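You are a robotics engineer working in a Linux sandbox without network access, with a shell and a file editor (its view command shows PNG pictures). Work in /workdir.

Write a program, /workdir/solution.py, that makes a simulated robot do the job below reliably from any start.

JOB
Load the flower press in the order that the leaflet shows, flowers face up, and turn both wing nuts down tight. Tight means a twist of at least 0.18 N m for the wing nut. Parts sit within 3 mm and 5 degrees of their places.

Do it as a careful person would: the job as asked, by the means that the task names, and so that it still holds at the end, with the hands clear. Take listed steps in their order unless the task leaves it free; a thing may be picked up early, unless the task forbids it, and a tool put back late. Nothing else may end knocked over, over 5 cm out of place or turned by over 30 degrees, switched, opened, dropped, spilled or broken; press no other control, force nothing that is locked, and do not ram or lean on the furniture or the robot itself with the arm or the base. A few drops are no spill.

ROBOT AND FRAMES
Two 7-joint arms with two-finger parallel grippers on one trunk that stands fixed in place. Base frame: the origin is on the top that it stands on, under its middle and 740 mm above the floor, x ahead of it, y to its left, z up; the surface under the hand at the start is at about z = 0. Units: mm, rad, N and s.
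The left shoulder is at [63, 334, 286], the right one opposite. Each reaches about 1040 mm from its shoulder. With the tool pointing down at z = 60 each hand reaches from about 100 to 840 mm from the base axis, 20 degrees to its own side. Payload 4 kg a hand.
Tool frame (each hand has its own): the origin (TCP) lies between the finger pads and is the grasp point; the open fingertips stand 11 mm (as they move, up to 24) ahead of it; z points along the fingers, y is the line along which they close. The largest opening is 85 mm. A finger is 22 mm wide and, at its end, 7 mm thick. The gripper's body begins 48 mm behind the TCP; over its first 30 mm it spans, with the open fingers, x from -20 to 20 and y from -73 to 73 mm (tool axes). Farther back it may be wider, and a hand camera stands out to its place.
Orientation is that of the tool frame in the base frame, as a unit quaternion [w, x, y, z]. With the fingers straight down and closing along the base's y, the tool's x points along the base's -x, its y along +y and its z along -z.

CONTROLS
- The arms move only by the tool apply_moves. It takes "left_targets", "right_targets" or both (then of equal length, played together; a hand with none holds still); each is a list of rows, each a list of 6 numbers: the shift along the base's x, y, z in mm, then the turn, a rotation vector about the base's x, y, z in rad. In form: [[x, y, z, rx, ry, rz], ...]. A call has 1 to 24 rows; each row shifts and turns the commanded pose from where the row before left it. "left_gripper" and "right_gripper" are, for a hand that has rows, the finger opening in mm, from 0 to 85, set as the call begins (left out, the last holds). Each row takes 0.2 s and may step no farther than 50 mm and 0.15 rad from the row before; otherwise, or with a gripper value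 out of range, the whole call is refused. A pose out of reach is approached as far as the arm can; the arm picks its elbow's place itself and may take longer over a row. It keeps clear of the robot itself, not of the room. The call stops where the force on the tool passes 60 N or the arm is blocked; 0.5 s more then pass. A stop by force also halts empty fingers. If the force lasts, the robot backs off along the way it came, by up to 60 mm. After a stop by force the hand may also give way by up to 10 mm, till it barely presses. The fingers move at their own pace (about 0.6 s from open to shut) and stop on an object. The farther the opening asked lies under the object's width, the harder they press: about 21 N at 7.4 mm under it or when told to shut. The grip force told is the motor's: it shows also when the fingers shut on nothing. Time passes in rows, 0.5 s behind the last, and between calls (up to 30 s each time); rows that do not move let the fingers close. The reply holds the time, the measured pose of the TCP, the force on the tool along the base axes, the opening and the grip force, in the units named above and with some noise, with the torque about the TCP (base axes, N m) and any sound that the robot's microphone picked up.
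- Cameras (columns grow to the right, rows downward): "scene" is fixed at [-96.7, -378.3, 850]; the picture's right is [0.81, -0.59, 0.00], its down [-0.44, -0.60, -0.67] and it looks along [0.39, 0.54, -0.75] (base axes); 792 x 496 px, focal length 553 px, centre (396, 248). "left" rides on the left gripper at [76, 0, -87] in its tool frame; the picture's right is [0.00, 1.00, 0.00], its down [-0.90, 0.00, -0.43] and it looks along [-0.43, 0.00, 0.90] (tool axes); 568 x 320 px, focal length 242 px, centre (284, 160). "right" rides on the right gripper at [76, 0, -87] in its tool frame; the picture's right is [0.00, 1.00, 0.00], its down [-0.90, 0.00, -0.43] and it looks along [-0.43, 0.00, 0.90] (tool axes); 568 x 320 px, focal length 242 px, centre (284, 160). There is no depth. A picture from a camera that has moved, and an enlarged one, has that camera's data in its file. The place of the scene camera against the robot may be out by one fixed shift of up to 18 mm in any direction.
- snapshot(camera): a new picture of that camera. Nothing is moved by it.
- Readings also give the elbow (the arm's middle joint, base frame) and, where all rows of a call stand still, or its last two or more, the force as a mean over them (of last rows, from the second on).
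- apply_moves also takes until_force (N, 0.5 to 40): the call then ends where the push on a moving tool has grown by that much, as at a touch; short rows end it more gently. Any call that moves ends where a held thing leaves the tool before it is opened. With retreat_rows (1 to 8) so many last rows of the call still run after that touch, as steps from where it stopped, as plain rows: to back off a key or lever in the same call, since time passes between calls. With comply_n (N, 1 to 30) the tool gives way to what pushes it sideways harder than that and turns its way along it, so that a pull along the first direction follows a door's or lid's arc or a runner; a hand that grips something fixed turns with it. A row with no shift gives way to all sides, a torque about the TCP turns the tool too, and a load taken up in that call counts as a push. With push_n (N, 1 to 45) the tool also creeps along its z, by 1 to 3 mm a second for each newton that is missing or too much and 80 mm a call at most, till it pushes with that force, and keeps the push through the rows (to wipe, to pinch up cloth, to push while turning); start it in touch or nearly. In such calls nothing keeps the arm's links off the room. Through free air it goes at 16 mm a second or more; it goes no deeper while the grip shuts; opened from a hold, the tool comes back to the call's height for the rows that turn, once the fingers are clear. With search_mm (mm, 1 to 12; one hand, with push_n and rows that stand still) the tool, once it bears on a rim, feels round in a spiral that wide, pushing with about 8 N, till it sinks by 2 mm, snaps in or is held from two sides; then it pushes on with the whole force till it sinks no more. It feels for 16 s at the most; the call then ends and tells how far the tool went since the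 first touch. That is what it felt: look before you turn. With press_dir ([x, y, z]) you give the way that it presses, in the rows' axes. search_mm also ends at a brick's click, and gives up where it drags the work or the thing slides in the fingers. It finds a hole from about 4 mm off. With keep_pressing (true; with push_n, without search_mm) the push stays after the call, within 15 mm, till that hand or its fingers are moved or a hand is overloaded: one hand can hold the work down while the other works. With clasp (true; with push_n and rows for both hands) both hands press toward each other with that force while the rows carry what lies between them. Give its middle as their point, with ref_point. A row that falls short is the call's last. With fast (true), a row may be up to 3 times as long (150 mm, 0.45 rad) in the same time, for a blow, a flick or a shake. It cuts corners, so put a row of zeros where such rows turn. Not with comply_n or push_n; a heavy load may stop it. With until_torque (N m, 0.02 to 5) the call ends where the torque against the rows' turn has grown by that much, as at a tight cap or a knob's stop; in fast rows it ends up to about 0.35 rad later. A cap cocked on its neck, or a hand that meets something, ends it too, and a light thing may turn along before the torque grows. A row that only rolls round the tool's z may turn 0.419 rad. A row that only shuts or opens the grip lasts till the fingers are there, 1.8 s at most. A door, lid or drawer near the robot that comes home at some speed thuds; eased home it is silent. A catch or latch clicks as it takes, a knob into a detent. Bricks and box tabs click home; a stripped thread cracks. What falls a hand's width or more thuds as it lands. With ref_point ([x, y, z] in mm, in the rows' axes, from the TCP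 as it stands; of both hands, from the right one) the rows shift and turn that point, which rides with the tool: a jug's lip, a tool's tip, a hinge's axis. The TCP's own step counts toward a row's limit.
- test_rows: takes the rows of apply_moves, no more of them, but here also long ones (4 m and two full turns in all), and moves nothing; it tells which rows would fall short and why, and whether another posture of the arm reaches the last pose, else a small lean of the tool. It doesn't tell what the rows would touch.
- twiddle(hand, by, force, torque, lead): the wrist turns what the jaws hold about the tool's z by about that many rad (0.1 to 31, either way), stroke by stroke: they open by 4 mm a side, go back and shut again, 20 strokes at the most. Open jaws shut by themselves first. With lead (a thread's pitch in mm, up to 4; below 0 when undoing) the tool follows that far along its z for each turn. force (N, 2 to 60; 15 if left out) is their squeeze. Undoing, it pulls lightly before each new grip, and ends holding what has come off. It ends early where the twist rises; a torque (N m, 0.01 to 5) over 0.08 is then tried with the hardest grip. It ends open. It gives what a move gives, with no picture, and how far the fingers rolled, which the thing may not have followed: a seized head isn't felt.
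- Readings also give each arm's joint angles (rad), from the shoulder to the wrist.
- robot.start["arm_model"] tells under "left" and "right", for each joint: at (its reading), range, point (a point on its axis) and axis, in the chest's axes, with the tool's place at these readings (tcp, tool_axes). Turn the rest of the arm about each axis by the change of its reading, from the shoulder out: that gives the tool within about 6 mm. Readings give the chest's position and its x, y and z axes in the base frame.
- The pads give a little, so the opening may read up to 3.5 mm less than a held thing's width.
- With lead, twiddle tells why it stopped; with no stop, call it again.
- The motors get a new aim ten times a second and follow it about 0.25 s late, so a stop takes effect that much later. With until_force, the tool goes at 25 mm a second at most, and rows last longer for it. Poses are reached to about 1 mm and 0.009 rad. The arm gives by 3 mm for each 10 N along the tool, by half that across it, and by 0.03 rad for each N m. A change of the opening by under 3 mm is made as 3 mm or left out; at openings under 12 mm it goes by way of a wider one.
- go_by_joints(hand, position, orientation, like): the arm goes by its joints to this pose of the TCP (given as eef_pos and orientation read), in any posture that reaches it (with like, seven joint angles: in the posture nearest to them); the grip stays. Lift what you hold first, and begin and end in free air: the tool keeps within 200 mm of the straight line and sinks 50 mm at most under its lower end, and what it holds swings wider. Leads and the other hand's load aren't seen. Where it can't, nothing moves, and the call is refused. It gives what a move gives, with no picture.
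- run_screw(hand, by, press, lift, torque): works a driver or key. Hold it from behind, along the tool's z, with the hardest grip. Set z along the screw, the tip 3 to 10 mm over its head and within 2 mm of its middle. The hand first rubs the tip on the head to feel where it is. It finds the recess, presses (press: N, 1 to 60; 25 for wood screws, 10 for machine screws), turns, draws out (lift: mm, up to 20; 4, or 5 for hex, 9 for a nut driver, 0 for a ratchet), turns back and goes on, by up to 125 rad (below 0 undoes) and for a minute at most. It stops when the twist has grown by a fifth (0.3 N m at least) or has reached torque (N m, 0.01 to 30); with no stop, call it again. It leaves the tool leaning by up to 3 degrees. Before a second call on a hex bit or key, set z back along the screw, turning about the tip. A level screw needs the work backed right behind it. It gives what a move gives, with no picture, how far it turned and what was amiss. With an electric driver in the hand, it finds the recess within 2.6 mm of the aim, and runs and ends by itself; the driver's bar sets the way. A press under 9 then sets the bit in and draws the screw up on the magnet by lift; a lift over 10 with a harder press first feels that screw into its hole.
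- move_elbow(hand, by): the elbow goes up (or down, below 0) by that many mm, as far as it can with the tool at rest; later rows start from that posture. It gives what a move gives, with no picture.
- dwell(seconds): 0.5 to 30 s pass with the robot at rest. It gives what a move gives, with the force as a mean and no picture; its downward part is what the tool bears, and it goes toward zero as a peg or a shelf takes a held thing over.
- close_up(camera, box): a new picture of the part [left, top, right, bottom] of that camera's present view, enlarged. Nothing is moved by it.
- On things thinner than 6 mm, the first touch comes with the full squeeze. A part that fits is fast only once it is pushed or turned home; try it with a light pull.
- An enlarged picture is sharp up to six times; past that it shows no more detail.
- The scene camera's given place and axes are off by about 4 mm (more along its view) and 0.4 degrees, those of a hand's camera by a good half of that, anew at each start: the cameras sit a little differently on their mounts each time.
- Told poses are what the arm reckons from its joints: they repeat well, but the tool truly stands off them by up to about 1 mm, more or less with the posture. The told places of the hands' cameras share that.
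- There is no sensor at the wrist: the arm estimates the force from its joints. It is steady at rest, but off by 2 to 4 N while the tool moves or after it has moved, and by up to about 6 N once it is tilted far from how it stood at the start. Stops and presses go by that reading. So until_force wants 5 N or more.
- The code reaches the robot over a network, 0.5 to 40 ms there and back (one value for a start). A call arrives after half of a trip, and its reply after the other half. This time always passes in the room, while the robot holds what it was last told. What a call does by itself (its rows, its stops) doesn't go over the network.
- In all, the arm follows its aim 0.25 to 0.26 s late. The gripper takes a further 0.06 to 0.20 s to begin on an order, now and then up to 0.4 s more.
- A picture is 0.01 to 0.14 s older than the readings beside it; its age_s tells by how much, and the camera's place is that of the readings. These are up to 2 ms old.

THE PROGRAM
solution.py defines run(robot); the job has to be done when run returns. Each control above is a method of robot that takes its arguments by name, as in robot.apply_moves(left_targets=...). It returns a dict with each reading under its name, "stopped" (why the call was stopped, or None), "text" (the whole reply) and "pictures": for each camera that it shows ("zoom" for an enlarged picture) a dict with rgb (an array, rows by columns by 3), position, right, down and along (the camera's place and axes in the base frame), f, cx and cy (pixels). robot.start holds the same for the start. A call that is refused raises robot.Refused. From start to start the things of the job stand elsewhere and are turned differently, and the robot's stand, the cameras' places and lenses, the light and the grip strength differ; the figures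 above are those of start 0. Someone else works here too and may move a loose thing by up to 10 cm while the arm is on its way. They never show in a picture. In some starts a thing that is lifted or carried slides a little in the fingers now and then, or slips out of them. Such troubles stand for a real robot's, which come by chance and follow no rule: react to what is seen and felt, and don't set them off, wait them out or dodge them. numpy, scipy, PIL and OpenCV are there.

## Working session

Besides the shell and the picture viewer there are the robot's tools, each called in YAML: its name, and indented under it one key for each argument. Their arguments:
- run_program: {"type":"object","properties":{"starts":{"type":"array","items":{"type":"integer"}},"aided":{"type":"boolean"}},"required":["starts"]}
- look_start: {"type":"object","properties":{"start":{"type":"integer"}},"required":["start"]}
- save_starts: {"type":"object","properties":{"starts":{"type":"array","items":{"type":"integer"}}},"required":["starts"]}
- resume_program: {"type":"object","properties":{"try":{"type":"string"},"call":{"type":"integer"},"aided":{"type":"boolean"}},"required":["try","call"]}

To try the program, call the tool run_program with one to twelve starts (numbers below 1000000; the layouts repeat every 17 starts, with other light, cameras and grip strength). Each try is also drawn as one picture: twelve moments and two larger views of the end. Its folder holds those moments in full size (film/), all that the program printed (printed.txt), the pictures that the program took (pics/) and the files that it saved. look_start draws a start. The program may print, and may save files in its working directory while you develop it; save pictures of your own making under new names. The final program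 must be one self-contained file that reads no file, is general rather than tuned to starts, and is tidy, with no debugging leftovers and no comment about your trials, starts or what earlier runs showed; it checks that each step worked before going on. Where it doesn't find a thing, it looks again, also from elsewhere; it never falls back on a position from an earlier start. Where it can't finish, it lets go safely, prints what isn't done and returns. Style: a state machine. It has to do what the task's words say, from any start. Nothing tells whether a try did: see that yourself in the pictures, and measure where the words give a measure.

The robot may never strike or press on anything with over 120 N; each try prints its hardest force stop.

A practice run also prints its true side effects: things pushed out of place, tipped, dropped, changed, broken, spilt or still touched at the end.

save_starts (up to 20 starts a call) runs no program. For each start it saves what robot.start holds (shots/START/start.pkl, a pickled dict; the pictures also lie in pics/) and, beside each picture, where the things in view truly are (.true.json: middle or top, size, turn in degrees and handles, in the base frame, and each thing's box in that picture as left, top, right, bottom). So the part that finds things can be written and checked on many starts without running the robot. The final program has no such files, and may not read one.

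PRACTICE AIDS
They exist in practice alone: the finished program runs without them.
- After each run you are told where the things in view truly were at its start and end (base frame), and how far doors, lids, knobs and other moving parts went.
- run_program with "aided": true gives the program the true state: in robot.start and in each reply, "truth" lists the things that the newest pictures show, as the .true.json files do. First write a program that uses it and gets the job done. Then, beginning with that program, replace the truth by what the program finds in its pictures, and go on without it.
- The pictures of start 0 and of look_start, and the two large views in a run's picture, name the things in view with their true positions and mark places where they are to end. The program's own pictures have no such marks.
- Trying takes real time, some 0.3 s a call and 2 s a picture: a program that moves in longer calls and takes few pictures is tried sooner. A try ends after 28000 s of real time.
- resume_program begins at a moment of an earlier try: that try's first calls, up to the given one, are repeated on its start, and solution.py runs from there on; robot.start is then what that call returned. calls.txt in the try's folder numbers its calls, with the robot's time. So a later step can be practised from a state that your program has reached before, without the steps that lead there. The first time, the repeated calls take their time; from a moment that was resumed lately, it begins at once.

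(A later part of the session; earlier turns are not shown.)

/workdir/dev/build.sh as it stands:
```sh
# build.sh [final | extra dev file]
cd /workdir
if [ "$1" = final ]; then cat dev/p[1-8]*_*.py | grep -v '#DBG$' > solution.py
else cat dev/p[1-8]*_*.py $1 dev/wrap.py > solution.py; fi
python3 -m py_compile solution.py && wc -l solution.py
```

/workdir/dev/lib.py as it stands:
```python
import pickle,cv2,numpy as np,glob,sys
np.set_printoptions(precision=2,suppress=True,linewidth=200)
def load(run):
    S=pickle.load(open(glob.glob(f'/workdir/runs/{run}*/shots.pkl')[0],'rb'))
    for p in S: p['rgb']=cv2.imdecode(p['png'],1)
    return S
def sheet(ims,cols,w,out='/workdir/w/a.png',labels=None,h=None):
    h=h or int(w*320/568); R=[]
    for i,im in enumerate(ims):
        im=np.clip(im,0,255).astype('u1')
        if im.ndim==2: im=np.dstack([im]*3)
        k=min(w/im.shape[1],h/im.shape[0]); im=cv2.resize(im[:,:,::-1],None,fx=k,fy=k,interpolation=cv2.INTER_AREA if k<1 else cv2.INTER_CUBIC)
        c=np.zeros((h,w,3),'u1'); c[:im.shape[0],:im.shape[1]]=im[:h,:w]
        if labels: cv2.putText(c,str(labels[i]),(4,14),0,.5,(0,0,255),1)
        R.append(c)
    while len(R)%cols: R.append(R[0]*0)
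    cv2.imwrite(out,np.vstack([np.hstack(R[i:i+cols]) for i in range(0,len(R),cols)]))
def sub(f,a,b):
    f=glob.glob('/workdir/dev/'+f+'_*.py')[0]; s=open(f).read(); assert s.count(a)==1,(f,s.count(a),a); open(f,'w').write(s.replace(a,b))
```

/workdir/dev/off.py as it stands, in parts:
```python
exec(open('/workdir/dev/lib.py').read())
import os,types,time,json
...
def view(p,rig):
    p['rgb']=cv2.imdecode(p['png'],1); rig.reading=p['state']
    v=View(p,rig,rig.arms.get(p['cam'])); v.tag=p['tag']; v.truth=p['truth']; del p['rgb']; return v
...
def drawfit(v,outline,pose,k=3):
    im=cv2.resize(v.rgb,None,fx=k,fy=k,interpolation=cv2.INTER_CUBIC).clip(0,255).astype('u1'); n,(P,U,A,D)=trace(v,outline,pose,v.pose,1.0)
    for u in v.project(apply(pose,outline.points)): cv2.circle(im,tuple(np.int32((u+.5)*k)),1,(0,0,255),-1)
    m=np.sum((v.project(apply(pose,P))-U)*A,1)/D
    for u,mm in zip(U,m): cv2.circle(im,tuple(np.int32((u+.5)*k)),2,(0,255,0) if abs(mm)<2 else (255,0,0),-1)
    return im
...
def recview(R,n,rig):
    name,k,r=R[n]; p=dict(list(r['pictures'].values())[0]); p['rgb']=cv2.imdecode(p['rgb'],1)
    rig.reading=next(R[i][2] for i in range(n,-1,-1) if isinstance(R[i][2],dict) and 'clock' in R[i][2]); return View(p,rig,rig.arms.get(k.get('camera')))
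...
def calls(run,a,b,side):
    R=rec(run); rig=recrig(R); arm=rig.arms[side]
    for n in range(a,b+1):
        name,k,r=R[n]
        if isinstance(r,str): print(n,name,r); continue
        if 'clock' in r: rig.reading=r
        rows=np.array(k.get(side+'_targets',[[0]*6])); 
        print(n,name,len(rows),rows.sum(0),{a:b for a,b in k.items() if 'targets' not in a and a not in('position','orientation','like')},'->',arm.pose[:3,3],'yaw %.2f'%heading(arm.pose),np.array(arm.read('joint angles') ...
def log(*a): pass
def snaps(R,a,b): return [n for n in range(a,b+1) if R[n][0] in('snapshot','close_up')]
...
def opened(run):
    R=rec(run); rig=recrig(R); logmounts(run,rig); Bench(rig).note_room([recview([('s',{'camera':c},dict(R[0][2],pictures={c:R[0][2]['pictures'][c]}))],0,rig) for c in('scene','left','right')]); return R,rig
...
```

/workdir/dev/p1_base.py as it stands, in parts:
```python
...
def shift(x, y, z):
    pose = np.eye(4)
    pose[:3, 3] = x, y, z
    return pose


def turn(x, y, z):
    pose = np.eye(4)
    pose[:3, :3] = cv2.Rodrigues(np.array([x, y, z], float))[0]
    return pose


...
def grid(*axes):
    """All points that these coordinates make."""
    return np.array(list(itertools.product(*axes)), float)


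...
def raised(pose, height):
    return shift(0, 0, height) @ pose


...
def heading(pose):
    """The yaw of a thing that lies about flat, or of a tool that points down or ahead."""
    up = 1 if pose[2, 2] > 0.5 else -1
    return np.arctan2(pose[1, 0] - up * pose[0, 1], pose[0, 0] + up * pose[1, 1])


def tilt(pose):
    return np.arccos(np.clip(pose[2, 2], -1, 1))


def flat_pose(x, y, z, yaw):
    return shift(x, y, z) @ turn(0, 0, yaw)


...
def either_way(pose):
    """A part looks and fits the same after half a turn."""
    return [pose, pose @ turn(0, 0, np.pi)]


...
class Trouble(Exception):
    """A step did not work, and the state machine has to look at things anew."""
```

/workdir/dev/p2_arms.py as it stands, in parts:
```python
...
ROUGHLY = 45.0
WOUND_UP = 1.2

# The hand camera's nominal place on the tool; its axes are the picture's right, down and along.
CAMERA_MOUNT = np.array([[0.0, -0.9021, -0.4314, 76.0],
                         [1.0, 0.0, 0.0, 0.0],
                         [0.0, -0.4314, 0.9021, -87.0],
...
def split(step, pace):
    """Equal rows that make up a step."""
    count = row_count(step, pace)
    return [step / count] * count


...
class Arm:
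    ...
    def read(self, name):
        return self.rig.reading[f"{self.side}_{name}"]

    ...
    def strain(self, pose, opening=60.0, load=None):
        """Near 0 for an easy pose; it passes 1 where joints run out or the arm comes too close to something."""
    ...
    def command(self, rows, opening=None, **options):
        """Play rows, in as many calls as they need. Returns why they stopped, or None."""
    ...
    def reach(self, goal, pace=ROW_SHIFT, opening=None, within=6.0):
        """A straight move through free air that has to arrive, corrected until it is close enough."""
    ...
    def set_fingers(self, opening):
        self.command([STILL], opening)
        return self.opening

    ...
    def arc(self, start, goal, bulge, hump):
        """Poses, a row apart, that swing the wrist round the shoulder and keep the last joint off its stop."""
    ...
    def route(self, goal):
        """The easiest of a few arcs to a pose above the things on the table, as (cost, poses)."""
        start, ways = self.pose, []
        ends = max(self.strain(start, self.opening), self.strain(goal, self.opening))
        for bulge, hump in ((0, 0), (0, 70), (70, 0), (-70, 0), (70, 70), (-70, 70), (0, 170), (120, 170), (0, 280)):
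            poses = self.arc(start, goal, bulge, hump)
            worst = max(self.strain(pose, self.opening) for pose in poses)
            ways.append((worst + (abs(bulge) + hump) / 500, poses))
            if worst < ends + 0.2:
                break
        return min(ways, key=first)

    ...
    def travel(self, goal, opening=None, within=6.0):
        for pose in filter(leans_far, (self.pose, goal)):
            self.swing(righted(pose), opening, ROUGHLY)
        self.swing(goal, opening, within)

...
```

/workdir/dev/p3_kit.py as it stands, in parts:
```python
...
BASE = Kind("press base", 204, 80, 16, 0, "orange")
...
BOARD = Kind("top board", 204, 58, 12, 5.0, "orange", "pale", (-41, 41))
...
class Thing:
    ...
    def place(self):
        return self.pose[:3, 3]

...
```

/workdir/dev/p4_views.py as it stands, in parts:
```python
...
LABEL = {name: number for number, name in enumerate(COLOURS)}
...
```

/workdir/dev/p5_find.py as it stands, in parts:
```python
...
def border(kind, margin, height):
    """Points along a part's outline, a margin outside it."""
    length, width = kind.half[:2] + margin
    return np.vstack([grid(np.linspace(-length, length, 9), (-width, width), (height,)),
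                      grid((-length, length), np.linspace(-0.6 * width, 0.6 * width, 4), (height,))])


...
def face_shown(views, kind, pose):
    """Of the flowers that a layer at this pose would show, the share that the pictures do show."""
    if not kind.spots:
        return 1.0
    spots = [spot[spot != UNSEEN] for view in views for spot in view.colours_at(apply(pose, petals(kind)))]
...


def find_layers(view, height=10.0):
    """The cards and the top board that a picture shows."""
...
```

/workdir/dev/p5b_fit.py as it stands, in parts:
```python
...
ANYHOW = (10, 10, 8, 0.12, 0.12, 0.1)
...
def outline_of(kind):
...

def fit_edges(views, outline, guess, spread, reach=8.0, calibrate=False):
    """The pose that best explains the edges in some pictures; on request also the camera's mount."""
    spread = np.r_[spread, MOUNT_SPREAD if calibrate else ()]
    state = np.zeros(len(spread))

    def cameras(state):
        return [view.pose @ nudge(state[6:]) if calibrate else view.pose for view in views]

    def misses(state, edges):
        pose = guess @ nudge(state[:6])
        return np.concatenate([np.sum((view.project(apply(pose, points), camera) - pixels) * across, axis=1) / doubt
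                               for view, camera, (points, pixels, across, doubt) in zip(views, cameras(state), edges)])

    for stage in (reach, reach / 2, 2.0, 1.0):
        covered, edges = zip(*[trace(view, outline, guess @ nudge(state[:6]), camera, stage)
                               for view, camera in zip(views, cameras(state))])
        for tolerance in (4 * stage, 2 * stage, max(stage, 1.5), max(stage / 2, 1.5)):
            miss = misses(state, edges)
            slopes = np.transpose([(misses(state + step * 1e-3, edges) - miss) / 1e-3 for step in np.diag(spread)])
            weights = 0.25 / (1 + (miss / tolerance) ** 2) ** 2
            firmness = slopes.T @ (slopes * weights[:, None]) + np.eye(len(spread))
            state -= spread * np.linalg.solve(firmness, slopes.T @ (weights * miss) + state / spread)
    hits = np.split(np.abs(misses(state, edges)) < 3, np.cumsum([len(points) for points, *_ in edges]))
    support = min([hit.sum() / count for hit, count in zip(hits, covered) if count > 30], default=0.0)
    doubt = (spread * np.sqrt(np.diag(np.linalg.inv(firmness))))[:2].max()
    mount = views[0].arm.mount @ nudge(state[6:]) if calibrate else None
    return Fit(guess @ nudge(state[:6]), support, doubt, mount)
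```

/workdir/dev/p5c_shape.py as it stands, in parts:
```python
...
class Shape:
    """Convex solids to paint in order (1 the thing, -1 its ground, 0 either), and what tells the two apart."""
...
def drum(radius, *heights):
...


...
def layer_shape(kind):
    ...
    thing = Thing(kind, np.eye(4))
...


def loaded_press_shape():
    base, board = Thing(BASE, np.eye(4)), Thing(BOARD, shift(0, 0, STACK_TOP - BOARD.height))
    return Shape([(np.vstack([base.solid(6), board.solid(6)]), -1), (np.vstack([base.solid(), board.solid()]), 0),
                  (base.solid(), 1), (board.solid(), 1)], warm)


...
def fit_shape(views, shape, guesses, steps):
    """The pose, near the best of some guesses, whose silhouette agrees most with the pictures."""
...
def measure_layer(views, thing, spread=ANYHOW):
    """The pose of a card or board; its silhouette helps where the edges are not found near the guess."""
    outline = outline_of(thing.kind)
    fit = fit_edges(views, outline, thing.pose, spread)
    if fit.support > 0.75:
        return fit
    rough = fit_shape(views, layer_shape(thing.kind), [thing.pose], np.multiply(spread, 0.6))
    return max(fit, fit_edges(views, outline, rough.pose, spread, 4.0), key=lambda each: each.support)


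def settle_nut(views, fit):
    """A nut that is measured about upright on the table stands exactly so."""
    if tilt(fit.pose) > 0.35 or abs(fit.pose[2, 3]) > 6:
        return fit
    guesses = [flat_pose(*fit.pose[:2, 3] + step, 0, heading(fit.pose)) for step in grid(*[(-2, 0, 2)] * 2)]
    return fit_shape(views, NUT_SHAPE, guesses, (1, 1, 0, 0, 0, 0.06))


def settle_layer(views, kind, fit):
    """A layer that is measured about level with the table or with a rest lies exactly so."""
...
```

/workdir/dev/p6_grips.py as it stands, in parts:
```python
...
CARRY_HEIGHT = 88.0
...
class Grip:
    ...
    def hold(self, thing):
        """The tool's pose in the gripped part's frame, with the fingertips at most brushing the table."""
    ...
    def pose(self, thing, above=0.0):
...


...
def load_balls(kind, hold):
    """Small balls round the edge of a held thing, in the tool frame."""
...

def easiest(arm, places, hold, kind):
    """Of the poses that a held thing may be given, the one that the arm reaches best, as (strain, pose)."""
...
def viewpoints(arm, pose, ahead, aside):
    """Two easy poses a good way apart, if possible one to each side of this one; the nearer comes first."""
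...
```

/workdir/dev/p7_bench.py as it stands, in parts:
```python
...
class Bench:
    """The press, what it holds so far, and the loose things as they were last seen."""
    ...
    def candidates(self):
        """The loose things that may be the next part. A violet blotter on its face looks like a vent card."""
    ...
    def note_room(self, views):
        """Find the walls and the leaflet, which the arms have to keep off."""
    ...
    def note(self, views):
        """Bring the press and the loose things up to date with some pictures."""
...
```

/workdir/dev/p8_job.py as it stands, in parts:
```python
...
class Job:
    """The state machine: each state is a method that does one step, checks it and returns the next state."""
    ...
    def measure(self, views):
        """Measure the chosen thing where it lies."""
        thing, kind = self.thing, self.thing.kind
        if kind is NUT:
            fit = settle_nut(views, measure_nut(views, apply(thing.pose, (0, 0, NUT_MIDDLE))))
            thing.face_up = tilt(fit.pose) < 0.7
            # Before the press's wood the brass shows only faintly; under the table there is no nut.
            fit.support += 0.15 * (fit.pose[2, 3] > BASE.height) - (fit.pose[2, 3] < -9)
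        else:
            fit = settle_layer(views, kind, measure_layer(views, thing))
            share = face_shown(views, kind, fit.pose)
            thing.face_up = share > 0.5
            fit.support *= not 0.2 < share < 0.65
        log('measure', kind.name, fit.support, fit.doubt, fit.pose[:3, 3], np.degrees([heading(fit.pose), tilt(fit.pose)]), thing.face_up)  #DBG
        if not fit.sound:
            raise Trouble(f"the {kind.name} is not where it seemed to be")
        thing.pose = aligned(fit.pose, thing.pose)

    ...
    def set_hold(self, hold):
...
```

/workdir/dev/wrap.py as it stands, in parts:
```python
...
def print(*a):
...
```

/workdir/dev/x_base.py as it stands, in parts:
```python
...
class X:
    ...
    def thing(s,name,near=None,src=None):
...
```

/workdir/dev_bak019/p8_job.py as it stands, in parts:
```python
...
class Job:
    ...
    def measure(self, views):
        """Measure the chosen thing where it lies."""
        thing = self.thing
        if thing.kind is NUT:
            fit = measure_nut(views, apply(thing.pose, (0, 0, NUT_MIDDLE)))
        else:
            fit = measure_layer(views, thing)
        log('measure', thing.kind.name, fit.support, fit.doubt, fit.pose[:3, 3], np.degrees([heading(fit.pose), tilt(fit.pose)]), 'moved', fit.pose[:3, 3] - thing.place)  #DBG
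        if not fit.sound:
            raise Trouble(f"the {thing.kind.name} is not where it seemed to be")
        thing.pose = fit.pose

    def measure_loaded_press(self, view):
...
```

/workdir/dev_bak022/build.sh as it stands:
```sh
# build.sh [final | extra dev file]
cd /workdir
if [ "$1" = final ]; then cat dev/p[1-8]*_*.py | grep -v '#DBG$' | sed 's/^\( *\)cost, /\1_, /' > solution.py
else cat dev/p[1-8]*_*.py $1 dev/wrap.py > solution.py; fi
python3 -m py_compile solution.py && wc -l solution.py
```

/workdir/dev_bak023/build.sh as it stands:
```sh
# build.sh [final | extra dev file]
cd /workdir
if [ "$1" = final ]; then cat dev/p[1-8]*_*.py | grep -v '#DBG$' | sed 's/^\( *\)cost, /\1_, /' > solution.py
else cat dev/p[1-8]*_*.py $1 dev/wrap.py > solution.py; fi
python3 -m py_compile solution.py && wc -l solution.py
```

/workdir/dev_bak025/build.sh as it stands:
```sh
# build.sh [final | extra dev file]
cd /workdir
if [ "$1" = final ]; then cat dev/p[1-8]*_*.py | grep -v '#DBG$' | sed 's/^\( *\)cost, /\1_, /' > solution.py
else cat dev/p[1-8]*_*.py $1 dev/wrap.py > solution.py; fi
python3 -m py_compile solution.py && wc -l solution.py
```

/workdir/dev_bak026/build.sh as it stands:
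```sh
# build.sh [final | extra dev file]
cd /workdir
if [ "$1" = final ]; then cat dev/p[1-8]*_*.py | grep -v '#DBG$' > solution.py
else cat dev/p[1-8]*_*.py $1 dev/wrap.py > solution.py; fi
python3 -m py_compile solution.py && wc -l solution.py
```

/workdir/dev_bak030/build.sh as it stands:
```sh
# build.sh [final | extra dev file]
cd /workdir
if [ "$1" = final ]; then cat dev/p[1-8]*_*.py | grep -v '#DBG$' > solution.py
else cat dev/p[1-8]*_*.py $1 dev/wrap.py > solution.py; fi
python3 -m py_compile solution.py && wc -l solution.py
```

View /workdir/w/a.png

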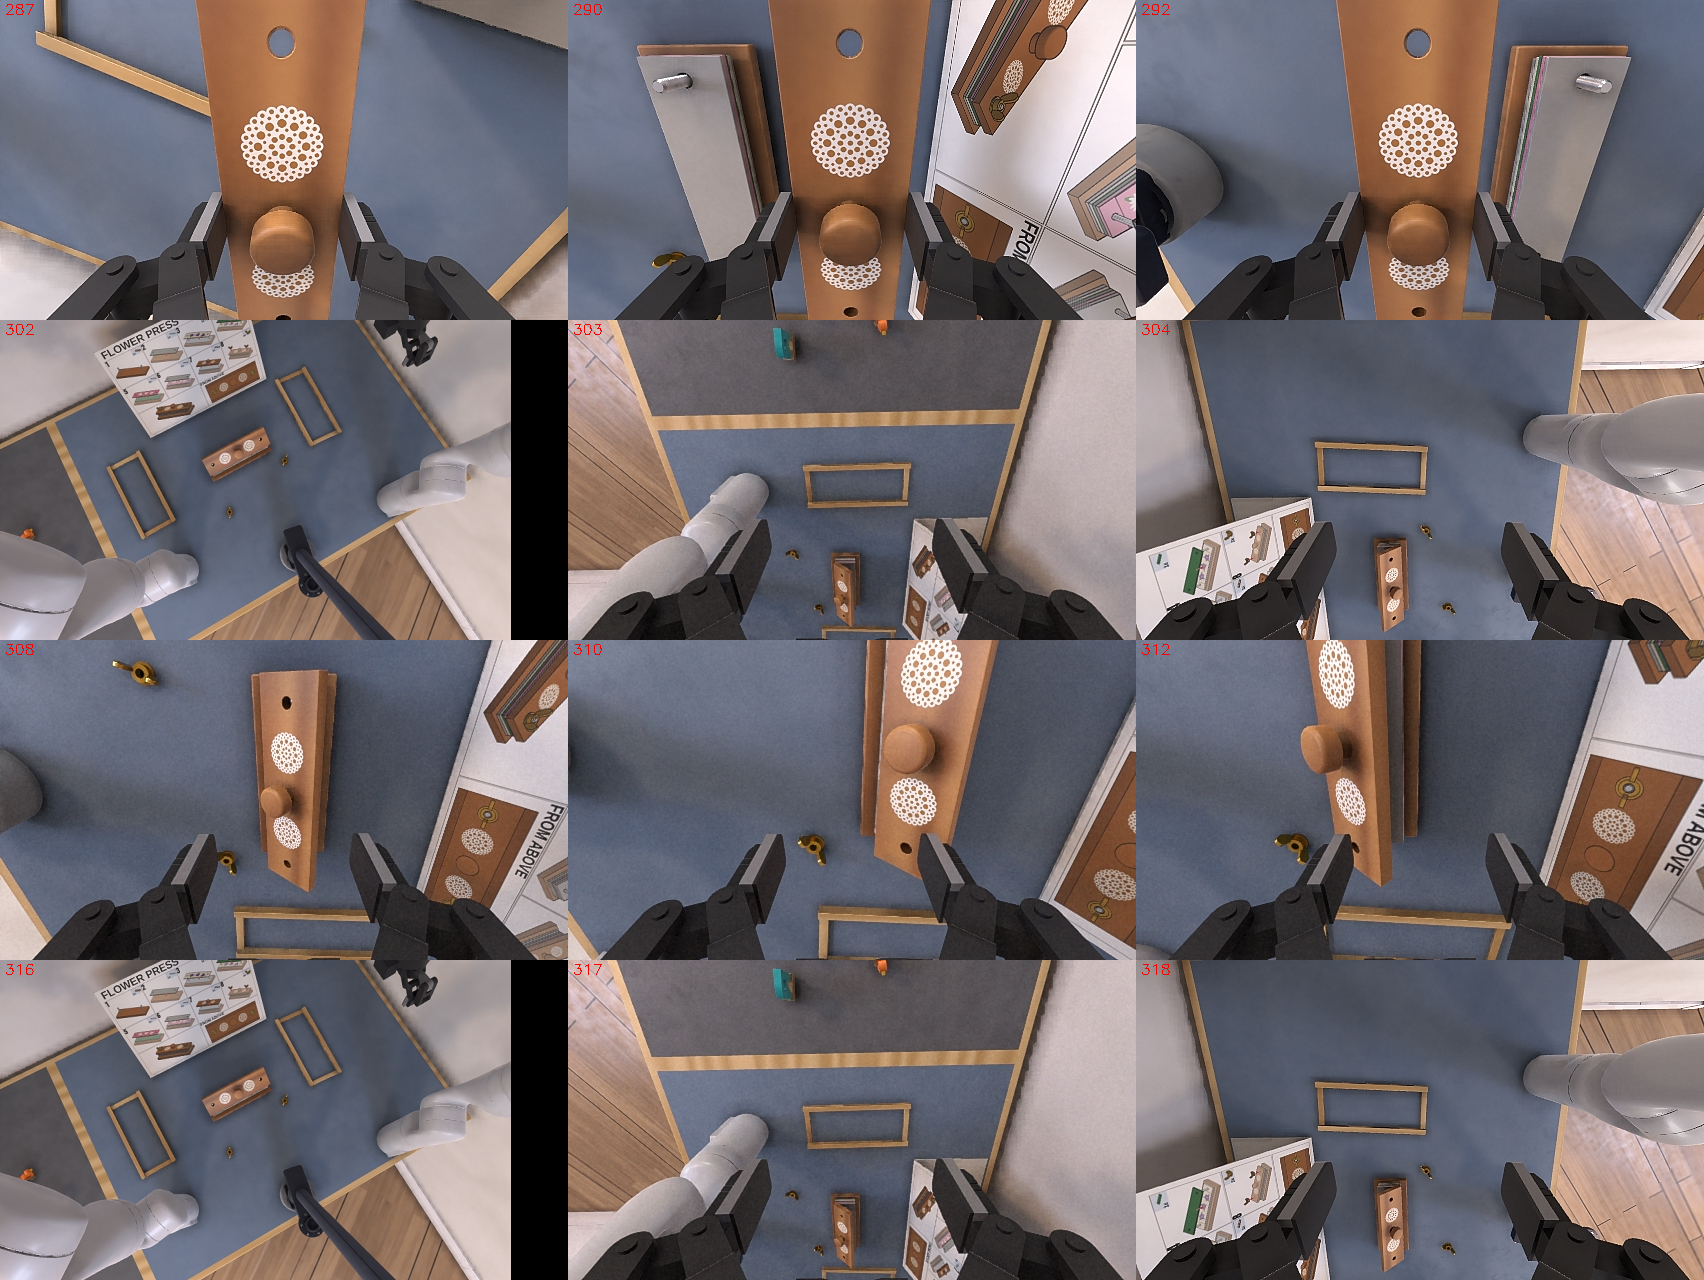

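```bash
cd /workdir; cat > w/t5.py <<'E'
exec(open('/workdir/dev/off.py').read())
import re
def arr(s): return np.array(s.split(),float)
def tumbled_poses(view, pose):
    eye = view.pose[:3, 3]
    middles = [eye + (pose[:3, 3] - eye) * (eye[2] - height) / (eye[2] - pose[2, 3]) for height in range(0, 61, 10)]
    return [flat_pose(*middle, heading(pose)) @ shift(along, 0, 0) @ turn(roll, 0, 0)
            for middle in middles for along in (-14, 0, 14) for roll in (-0.6, -0.3, 0, 0.3, 0.6)]
def marks_shape(kind):
    def evidence(view, _):
        return 2.0 * cv2.morphologyEx(np.uint8(view.labels == LABEL[kind.marks]), cv2.MORPH_CLOSE, np.ones((7, 7))) - 1
    return Shape([(border(kind, -3, kind.height), -1)] + [(drum(17.5, kind.height) + (x, 0, 0), 1) for x in kind.spots], evidence)
run='032_start171'
R,rig=opened(run); ims=[]
B=Bench(rig)
for l in open(f'runs/{run}/log.txt'):
    w=l.split()
    if len(w)>3 and w[2]=='measure' and w[3]=='top' and int(w[0])>300:
        n=int(w[0]); V=[recview(R,k,rig) for k in snaps(R,n-25,n)[-3:]]
        th=[t for t in find_layers(V[0]) if t.kind is BOARD and np.linalg.norm(t.place[:2]-(335,75))<80]
        if not th: print(n,'none'); continue
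        th=max(th,key=lambda t:t.likeness); s=f'{n} {th.place}'
        for shape in (layer_shape(BOARD),marks_shape(BOARD)):
            t0=time.time()
            r=fit_shape(V,shape,tumbled_poses(V[0],th.pose),np.multiply(ANYHOW,.6))
            f=fit_edges(V[1:],outline_of(BOARD),r.pose,ANYHOW,4.0)
            s+=f' | {r.support:.2f} {r.pose[:3,3]} {np.degrees(tilt(r.pose)):.0f} -> {f.support:.2f} {f.pose[:3,3]} {np.degrees(tilt(f.pose)):.0f} {time.time()-t0:.1f}s'
        print(s,flush=True)
        if len(ims)<9: ims+=[drawfit(v,outline_of(BOARD),f.pose,2) for v in V]
sheet(ims,3,600)
E
python3 w/t5.py
```

```text
312 none
326 [349.69  81.41  10.  ] | 0.49 [351.09  71.49  39.64] 36 -> 0.27 [352.17  71.09  39.01] 35 0.2s | 0.92 [341.83  77.41  56.82] 40 -> 0.88 [342.4   76.64  57.62] 41 0.2s
338 [353.97  77.52  10.  ] | 0.46 [350.81  75.62  15.2 ] 28 -> 0.16 [351.8   75.68  12.15] 31 0.2s | 0.97 [342.18  77.4   56.77] 40 -> 0.85 [342.37  77.17  57.32] 41 0.3s
351 none
364 [342.02   5.2   10.  ] | 0.53 [340.06  72.79  -5.86] 71 -> 0.34 [340.2   75.12  -6.35] 68 0.2s | 0.25 [342.23  -1.19  45.8 ] 73 -> 0.19 [343.24   0.56  43.89] 70 0.3s
377 none
390 [357.95  21.64  10.  ] | 0.51 [350.09  75.54  19.97] 27 -> 0.34 [351.69  76.53  16.58] 24 0.3s | 0.32 [362.82   8.44  37.14] 76 -> 0.20 [361.75   5.78  41.74] 78 0.3s
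405 [350.43  76.84  10.  ] | 0.51 [341.23  74.01  18.04] 6 -> 0.41 [340.77  73.13  17.79] 9 0.2s | 0.96 [340.61  77.42  55.25] 39 -> 0.92 [340.69  76.66  56.14] 41 0.2s
420 [342.56  77.69  10.  ] | 0.64 [339.6   78.28  54.11] 8 -> 0.33 [339.66  78.17  48.43] 3 0.3s | 0.92 [341.15  77.84  58.19] 40 -> 0.91 [342.1   76.97  57.23] 41 0.3s
436 none
450 [341.68   4.03  10.  ] | 0.54 [337.69   6.39  14.7 ] 66 -> 0.37 [337.22   5.35  11.55] 64 0.3s | 0.72 [347.18  -6.53  60.65] 34 -> 0.29 [347.22  -7.59  58.11] 34 0.3s
463 none
```

View /workdir/w/a.png

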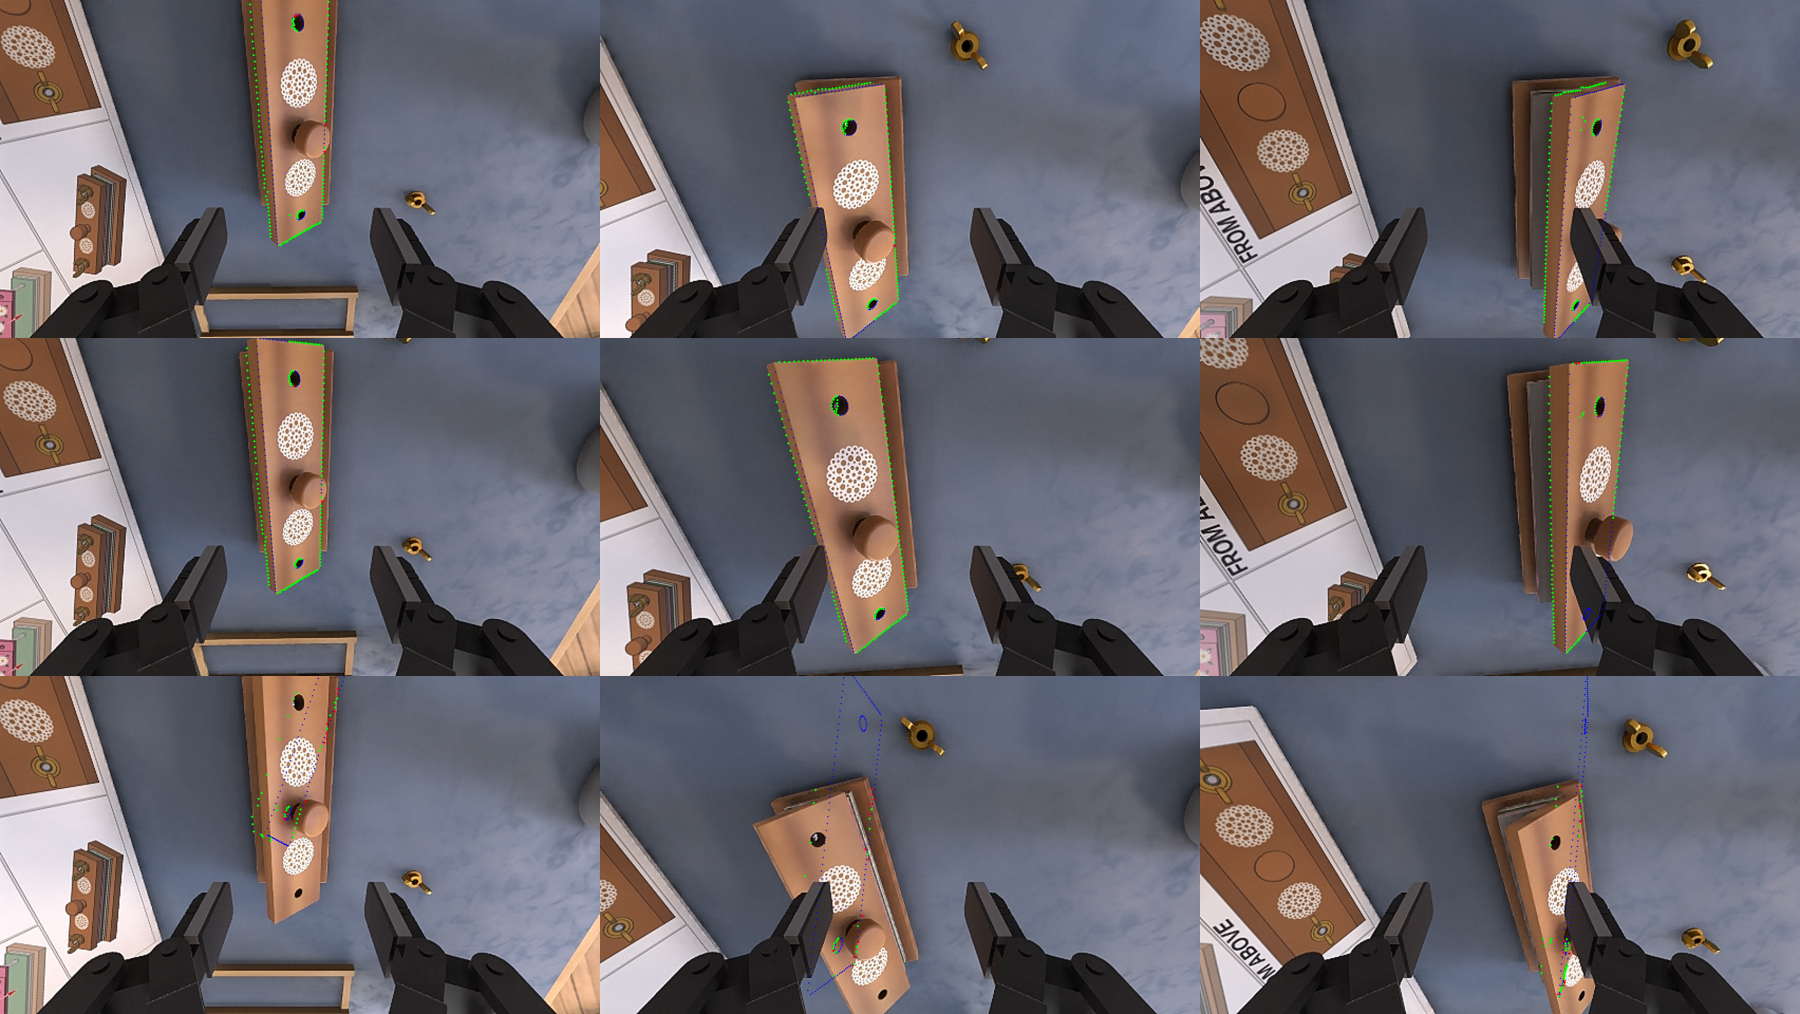

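```bash
cd /workdir; python3 - <<'E' 2>&1 | cut -c1-330
exec(open('/workdir/dev/off.py').read())
calls('032_start169',305,319,'right')
E
grep -c "go_by_joints" runs/03[02]_start*/calls.txt | grep -v ":0"
```

```text
305 apply_moves 1 [0. 0. 0. 0. 0. 0.] {'right_gripper': 0.0} -> [ 613.2 -131.5   21.8] yaw -0.62 [ 0.45  0.98  0.21  1.24 -0.2   0.98 -0.83] st 0.0 ["right joints allow a turn about the tool's z of: [2.618, -4.538]"]
306 apply_moves 5 [ 0.    0.   86.85  0.    0.    0.  ] {} -> [ 613.1 -131.3  109.8] yaw -0.62 [ 0.45  0.86  0.22  1.18 -0.18  1.16 -0.84] st 0.0 ["right joints allow a turn about the tool's z of: [2.618, -4.538]"]
307 snapshot 1 [0 0 0 0 0 0] {'camera': 'right'} -> [ 613.1 -131.3  109.8] yaw -0.62 [ 0.45  0.86  0.22  1.18 -0.18  1.16 -0.84] st 0.0 ['taken']
308 apply_moves 7 [ -9.67  43.43 150.81   0.    -0.01   0.31] {} -> [604.1 -87.9 259.8] yaw -0.31 [ 0.49  0.77  0.17  0.87 -0.1   1.55 -0.67] st 0.0 ["right joints allow a turn about the tool's z of: [2.618, -4.014]"]
309 apply_moves 7 [-13.99  44.21  80.     0.    -0.     0.31] {} -> [589.6 -43.3 339.9] yaw -0.00 [ 0.53  0.81  0.11  0.54 -0.07  1.83 -0.47] st 0.6 ["right joints allow a turn about the tool's z of: [2.793, -3.665]"]
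310 apply_moves 7 [-16.99  44.02  43.05   0.01  -0.     0.31] {} -> [574.7  -6.7 378.1] yaw 0.27 [ 0.57  0.92  0.08  0.17 -0.06  2.07 -0.28] st 3.8 ['right hand out of reach, approached as far as the arm can: row 7 (row 7: joint 6 at its end (1 is at the shoulder); short by 9.0 mm and 0.052 rad)', "right joints allow a turn abou
311 apply_moves 7 [-24.13  51.37  13.05   0.     0.     0.35] {} -> [571.   -1.1 381.3] yaw 0.31 [ 0.59  0.9   0.08  0.2  -0.05  2.05 -0.25] st 3.6 ['right hand out of reach, approached as far as the arm can: row 1 (row 1: joint 6 at its end (1 is at the shoulder); short by 9.0 mm and 0.035 rad)', "right joints allow a turn abou
312 apply_moves 9 [-47.16  88.45 -16.94   0.01   0.01   0.62] {} -> [562.   15.7 382.7] yaw 0.43 [ 0.61  0.91  0.07  0.16 -0.05  2.07 -0.16] st 4.0 ['right hand out of reach, approached as far as the arm can: row 2 (row 2: joint 6 at its end (1 is at the shoulder); short by 20.0 mm and 0.122 rad)', "right joints allow a turn abo
313 apply_moves 7 [ 13.39 -21.31  -3.78  -0.01   0.01  -0.17] {} -> [560.   17.9 383.6] yaw 0.45 [ 0.62  0.88  0.07  0.22 -0.04  2.03 -0.15] st 3.2 ['right hand out of reach, approached as far as the arm can: row 1 (row 1: joint 6 at its end (1 is at the shoulder); short by 17.0 mm and 0.087 rad)', "right joints allow a turn abo
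314 apply_moves 8 [ 32.26 -67.93 -52.82  -0.02   0.02  -0.49] {} -> [591.7 -50.4 330.4] yaw -0.04 [ 0.5   0.79  0.05  0.59 -0.02  1.79 -0.52] st 0.4 ["right joints allow a turn about the tool's z of: [2.618, -3.665]"]
315 apply_moves 7 [ 13.32 -43.73 -84.49  -0.     0.    -0.31] {} -> [605.4 -93.3 246.4] yaw -0.35 [ 0.46  0.77  0.11  0.9  -0.06  1.51 -0.72] st 0.0 ["right joints allow a turn about the tool's z of: [2.618, -4.189]"]
316 apply_moves 6 [   7.7   -38.   -136.6     0.      0.     -0.27] {} -> [ 612.8 -132.   109.6] yaw -0.62 [ 0.41  0.86  0.15  1.18 -0.13  1.15 -0.88] st 0.0 ["right joints allow a turn about the tool's z of: [2.618, -4.538]"]
317 apply_moves 10 [  0.    0.  240.4   0.    0.    0. ] {} -> [ 612.9 -131.6  349.4] yaw -0.62 [ 0.39  0.77  0.17  0.57 -0.12  1.84 -0.92] st 0.5 ["right joints allow a turn about the tool's z of: [2.269, -4.189]"]
318 go_by_joints it found no way there; nothing moved
319 apply_moves 1 [0. 0. 0. 0. 0. 0.] {'right_gripper': 0.0} -> [ 612.7 -131.6  349.6] yaw -0.62 [ 0.39  0.77  0.17  0.57 -0.12  1.84 -0.92] st 0.5 ["right joints allow a turn about the tool's z of: [2.269, -4.189]"]
runs/030_start152/calls.txt:1
runs/032_start169/calls.txt:1
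```

```bash
cd /workdir; cat > w/t6.py <<'E'
exec(open('/workdir/dev/off.py').read())
R,rig=opened('032_start169'); arm=rig.arms['right']; rig.reading=R[306][2]
B=Bench(rig); B.note_room([recview(R,n,rig) for n in snaps(R,286,291)]); rig.reading=R[306][2]
print(B.leaflet[:3,3],heading(B.leaflet))
th=Thing(BOARD,flat_pose(613,-131.4,4.5,np.radians(144.67))); g=Grip(arm,BOARD,0,np.pi,0,72); hold=g.hold(th); arm.load=load_balls(BOARD,hold)
press=flat_pose(332.4,141,0,np.radians(96.3))
_, above = easiest(arm, either_way(raised(press, CARRY_HEIGHT + 8)), hold, BOARD)
V=viewpoints(arm, above @ hold, BASE.length / 2 - abs((hold @ arm.mount)[0, 3]), 110)
for goal in V:
  print(goal[:3,3],heading(goal),arm.strain(goal))
  for b,h in ((0, 0), (0, 70), (70, 0), (-70, 0), (70, 70), (-70, 70), (0, 170), (120, 170), (0, 280),(-140,0),(-140,70),(-140,170),(-200,70)):
    print(b,h,'%.1f'%max(arm.strain(p,58) for p in arm.arc(arm.pose,goal,b,h)),end=' | ')
  print()
E
python3 w/t6.py
```

```text
[526.75 185.75   0.  ] -1.437499999999999
[438.74 180.21 114.46] 1.6807520696705391 0.0
0 0 49.9 | 0 70 38.1 | 70 0 51.1 | -70 0 49.6 | 70 70 46.5 | -70 70 17.1 | 0 170 40.3 | 120 170 43.6 | 0 280 7.2 | -140 0 0.3 | -140 70 0.0 | -140 170 0.0 | -200 70 0.0 | 
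[220.07 156.06 114.46] 1.6807520696705391 0.0
0 0 41.6 | 0 70 40.0 | 70 0 51.0 | -70 0 16.0 | 70 70 42.8 | -70 70 2.3 | 0 170 11.2 | 120 170 44.6 | 0 280 0.3 | -140 0 0.0 | -140 70 0.0 | -140 170 0.0 | -200 70 0.0 | 
```

```bash
cd /workdir; cat dev/drop.py; cat > w/e3.py <<'E'
exec(open('/workdir/dev/lib.py').read())
sub('p2','''        for bulge, hump in ((0, 0), (0, 70), (70, 0), (-70, 0), (70, 70), (-70, 70), (0, 170), (120, 170), (0, 280)):
''','''        for bulge, hump in DETOURS:
''')
sub('p2','''WOUND_UP = 1.2
''','''WOUND_UP = 1.2

# How far a way may swell outward and upward, in the order of preference.
DETOURS = (0, 0), (0, 70), (70, 0), (-70, 0), (70, 70), (-70, 70), (-140, 40), (0, 170), (120, 170), (0, 280)
''')
sub('p5c','''def loaded_press_shape():''','''def marks_shape(kind):
    """The flowers or doilies on a layer's face."""
    def marked(view, _ground):
        return 2.0 * cv2.morphologyEx(np.uint8(view.labels == LABEL[kind.marks]), cv2.MORPH_CLOSE, np.ones((7, 7))) - 1

    discs = [(drum(0.3 * kind.width, kind.height) + (x, 0, 0), 1) for x in kind.spots]
    return Shape([(border(kind, -3, kind.height), -1)] + discs, marked)


def loaded_press_shape():''')
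sub('p5c','''def settle_nut(''','''def measure_fallen_layer(views, thing):
    """The pose of a layer that may lie much higher and more askew than it seemed, as on the posts' tops."""
    kind, level = thing.kind, flat_pose(*thing.place[:2], 0, heading(thing.pose))
    guesses = [level @ shift(*step) @ turn(roll, 0, 0) for roll in (-0.7, -0.35, 0, 0.35, 0.7)
               for step in grid(range(-72, 73, 18), range(-20, 21, 10), range(0, 61, 15))]
    shapes = [layer_shape(kind)] + [marks_shape(kind)] * bool(kind.spots)
    roughs = [fit_shape(views, shape, guesses, np.multiply(ANYHOW, 0.6)).pose for shape in shapes]
    return max((fit_edges(views, outline_of(kind), rough, ANYHOW, 4.0) for rough in roughs), key=firmest)


def settle_nut(''')
sub('p5c','''fit_edges(views, outline, rough.pose, spread, 4.0), key=lambda each: each.support)''','''fit_edges(views, outline, rough.pose, spread, 4.0), key=firmest)''')
sub('p5b','''def fit_edges(''','''def firmest(fit):
    return fit.support


def fit_edges(''')
sub('p8','''            fit = settle_layer(views, kind, measure_layer(views, thing))
''','''            fit = measure_layer(views, thing)
            if fit.support < 0.75:
                fit = max(fit, measure_fallen_layer(views, thing), key=lambda each: each.support + 0.05 * (each is fit))
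                log('fallen', fit.support)  #DBG
            fit = settle_layer(views, kind, fit)
''')
E
python3 w/e3.py; cat > w/t5.py <<'E'
exec(open('/workdir/dev/off.py').read())
run='032_start171'
R,rig=opened(run); B=Bench(rig); B.press=flat_pose(342,76.3,0,np.radians(101)); B.press_known=True; B.layers=5
B.note_room([recview(R,n,rig) for n in (302,303,304)])
for l in open(f'runs/{run}/log.txt'):
    w=l.split()
    if len(w)>3 and w[2]=='measure' and w[3]=='top' and int(w[0])>300:
        n=int(w[0]); V=[recview(R,k,rig) for k in snaps(R,n-25,n)[-3:]]
        B.loose=[]; B.note(V[:1]); C=B.candidates(); s=f'{n} {[(t.place.round(),round(t.likeness,2)) for t in C]}'
        if C:
            t0=time.time(); f=measure_fallen_layer(V[1:],C[0])
            s+=f' -> {f.support:.2f} {f.doubt:.2f} {f.pose[:3,3]} {np.degrees(tilt(f.pose)):.0f} {face_shown(V[1:],BOARD,f.pose)} {time.time()-t0:.1f}s'
        print(s,flush=True)
E
python3 w/t5.py
```

```text
# dev only: make carried things fall at a random place near the press (starts 100 and up; the number is told by the hand's start pose)
_bring = {'bring_layer': Job.bring_layer, 'bring_nut': Job.bring_nut}
DROPPED = collections.Counter()
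def _dropper(name):
    def state(self):
        key = self.bench.layers, len(self.bench.nuts)
        seed = int(abs(self.rig.robot.start['left_eef_pos'][0] * 10 + self.rig.robot.start['right_eef_pos'][1] * 1000))
        chosen = np.random.default_rng(seed).permutation(8)[:DROPS]
        if sum(key) in chosen and DROPPED[key] < 1:
            DROPPED[key] += 1
            rng = np.random.default_rng(seed + 1 + sum(key))
            here = self.carried().pose
            for _ in range(40):
                share = rng.uniform(0, 1.1)
                xy = here[:2, 3] * (1 - share) + self.bench.press[:2, 3] * share + rng.uniform(-25, 25, 2)
                above = flat_pose(*xy, rng.uniform(92, 125), heading(here) + share * wrap(heading(self.bench.press) - heading(here), np.pi) + rng.uniform(-.2, .2))
                above = above @ turn(rng.uniform(-.25, .25), rng.uniform(-.15, .15), 0)
                s, above = easiest(self.arm, [above], self.hold, self.thing.kind)
                if s < 0.7: break
            if s < 0.7: self.arm.travel(above @ self.hold, within=ROUGHLY)
            log('DROP', self.thing.kind.name, above[:3, 3], (inverse(self.bench.press) @ above)[:3, 3])
            self.arm.command([[0, rng.uniform(-12, 12), 0, 0, 0, 0]] * 3, self.arm.opening + 4)
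            self.arm.set_fingers(80)
            self.set_hold(None)
            raise Trouble('dropped on purpose')
        return _bring[name](self)
    state.__name__ = name
    return state
DROPS = 3
Job.bring_layer, Job.bring_nut = _dropper('bring_layer'), _dropper('bring_nut')
312 [(array([345.,  33.,  10.]), np.float64(0.57))] -> 0.93 0.36 [341.24  76.97  55.97] 40 1.0 1.5s
326 [(array([359.,  33.,  10.]), np.float64(0.54))] -> 0.88 0.18 [342.41  76.63  57.62] 41 1.0 1.4s
338 [(array([354.,  78.,  10.]), np.float64(0.57))] -> 0.85 0.13 [342.37  77.17  57.32] 41 1.0 1.3s
351 [(array([339.,  49.,  10.]), np.float64(0.59))] -> 0.87 0.14 [341.95  76.81  55.86] 40 1.0 1.3s
364 [(array([342.,   5.,  10.]), np.float64(0.52))] -> 0.80 0.24 [341.38  75.86  57.75] 38 1.0 1.3s
377 [(array([340.,  39.,  10.]), np.float64(0.6))] -> 0.89 0.43 [341.63  77.24  56.42] 41 1.0 1.4s
390 [(array([327.,  71.,  10.]), np.float64(0.62))] -> 0.88 0.33 [342.23  77.14  56.7 ] 40 1.0 1.3s
405 [(array([350.,  77.,  10.]), np.float64(0.55))] -> 0.92 0.16 [340.69  76.66  56.14] 41 1.0 1.4s
420 [(array([364., -29.,  10.]), np.float64(0.62))] -> 0.37 0.33 [357.9   -2.2   54.12] 37 0.5 1.4s
436 [(array([357., -29.,  10.]), np.float64(0.62)), (array([323., 124.,  10.]), np.float64(0.49))] -> 0.32 0.38 [356.14  -0.19  54.66] 41 0.5 1.4s
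450 [(array([355.,  78.,  10.]), np.float64(0.56))] -> 0.87 0.13 [342.53  77.11  57.19] 41 1.0 1.4s
463 [(array([345.,  34.,  10.]), np.float64(0.57))] -> 0.96 0.53 [341.24  77.36  56.02] 40 1.0 1.3s
```

```bash
cd /workdir; cat > dev/drop3.py <<'E'


# dev only: drop layers right over the press; no nuts
_bring_layer = Job.bring_layer; _choose = Job.choose
DROPPED = collections.Counter()
def bring_layer(self):
    key = self.bench.layers
    seed = int(abs(self.rig.robot.start['left_eef_pos'][0] * 10 + self.rig.robot.start['right_eef_pos'][1] * 1000))
    if key in np.random.default_rng(seed).permutation(6)[:4] and DROPPED[key] < 1:
        DROPPED[key] += 1
        rng = np.random.default_rng(seed + 1 + key)
        step = rng.uniform(-8, 8), rng.choice([-1, 1]) * rng.choice([3, 8, 14, 22, 32, 45]), rng.uniform(72, 98)
        s, above = easiest(self.arm, either_way(self.bench.press @ shift(*step) @ turn(0, 0, rng.uniform(-.06, .06))), self.hold, self.thing.kind)
        if s < 1.5:
            self.arm.travel(raised(above, 20) @ self.hold, within=ROUGHLY)
            self.arm.reach(above @ self.hold)
            log('DROP', self.thing.kind.name, np.array(step))
            self.arm.command([[0, 0, 0, 0, 0, 0]] * 2, self.arm.opening + 4)
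            self.arm.command([[0, 0, 15, 0, 0, 0]] * 2)
            self.arm.set_fingers(80)
            self.set_hold(None)
            raise Trouble('dropped on purpose')
    return _bring_layer(self)
def choose(self):
    return None if self.bench.layers == 6 else _choose(self)
Job.bring_layer, Job.choose = bring_layer, choose
E
sh dev/build.sh dev/drop3.py
```

```text
2304 solution.py
```

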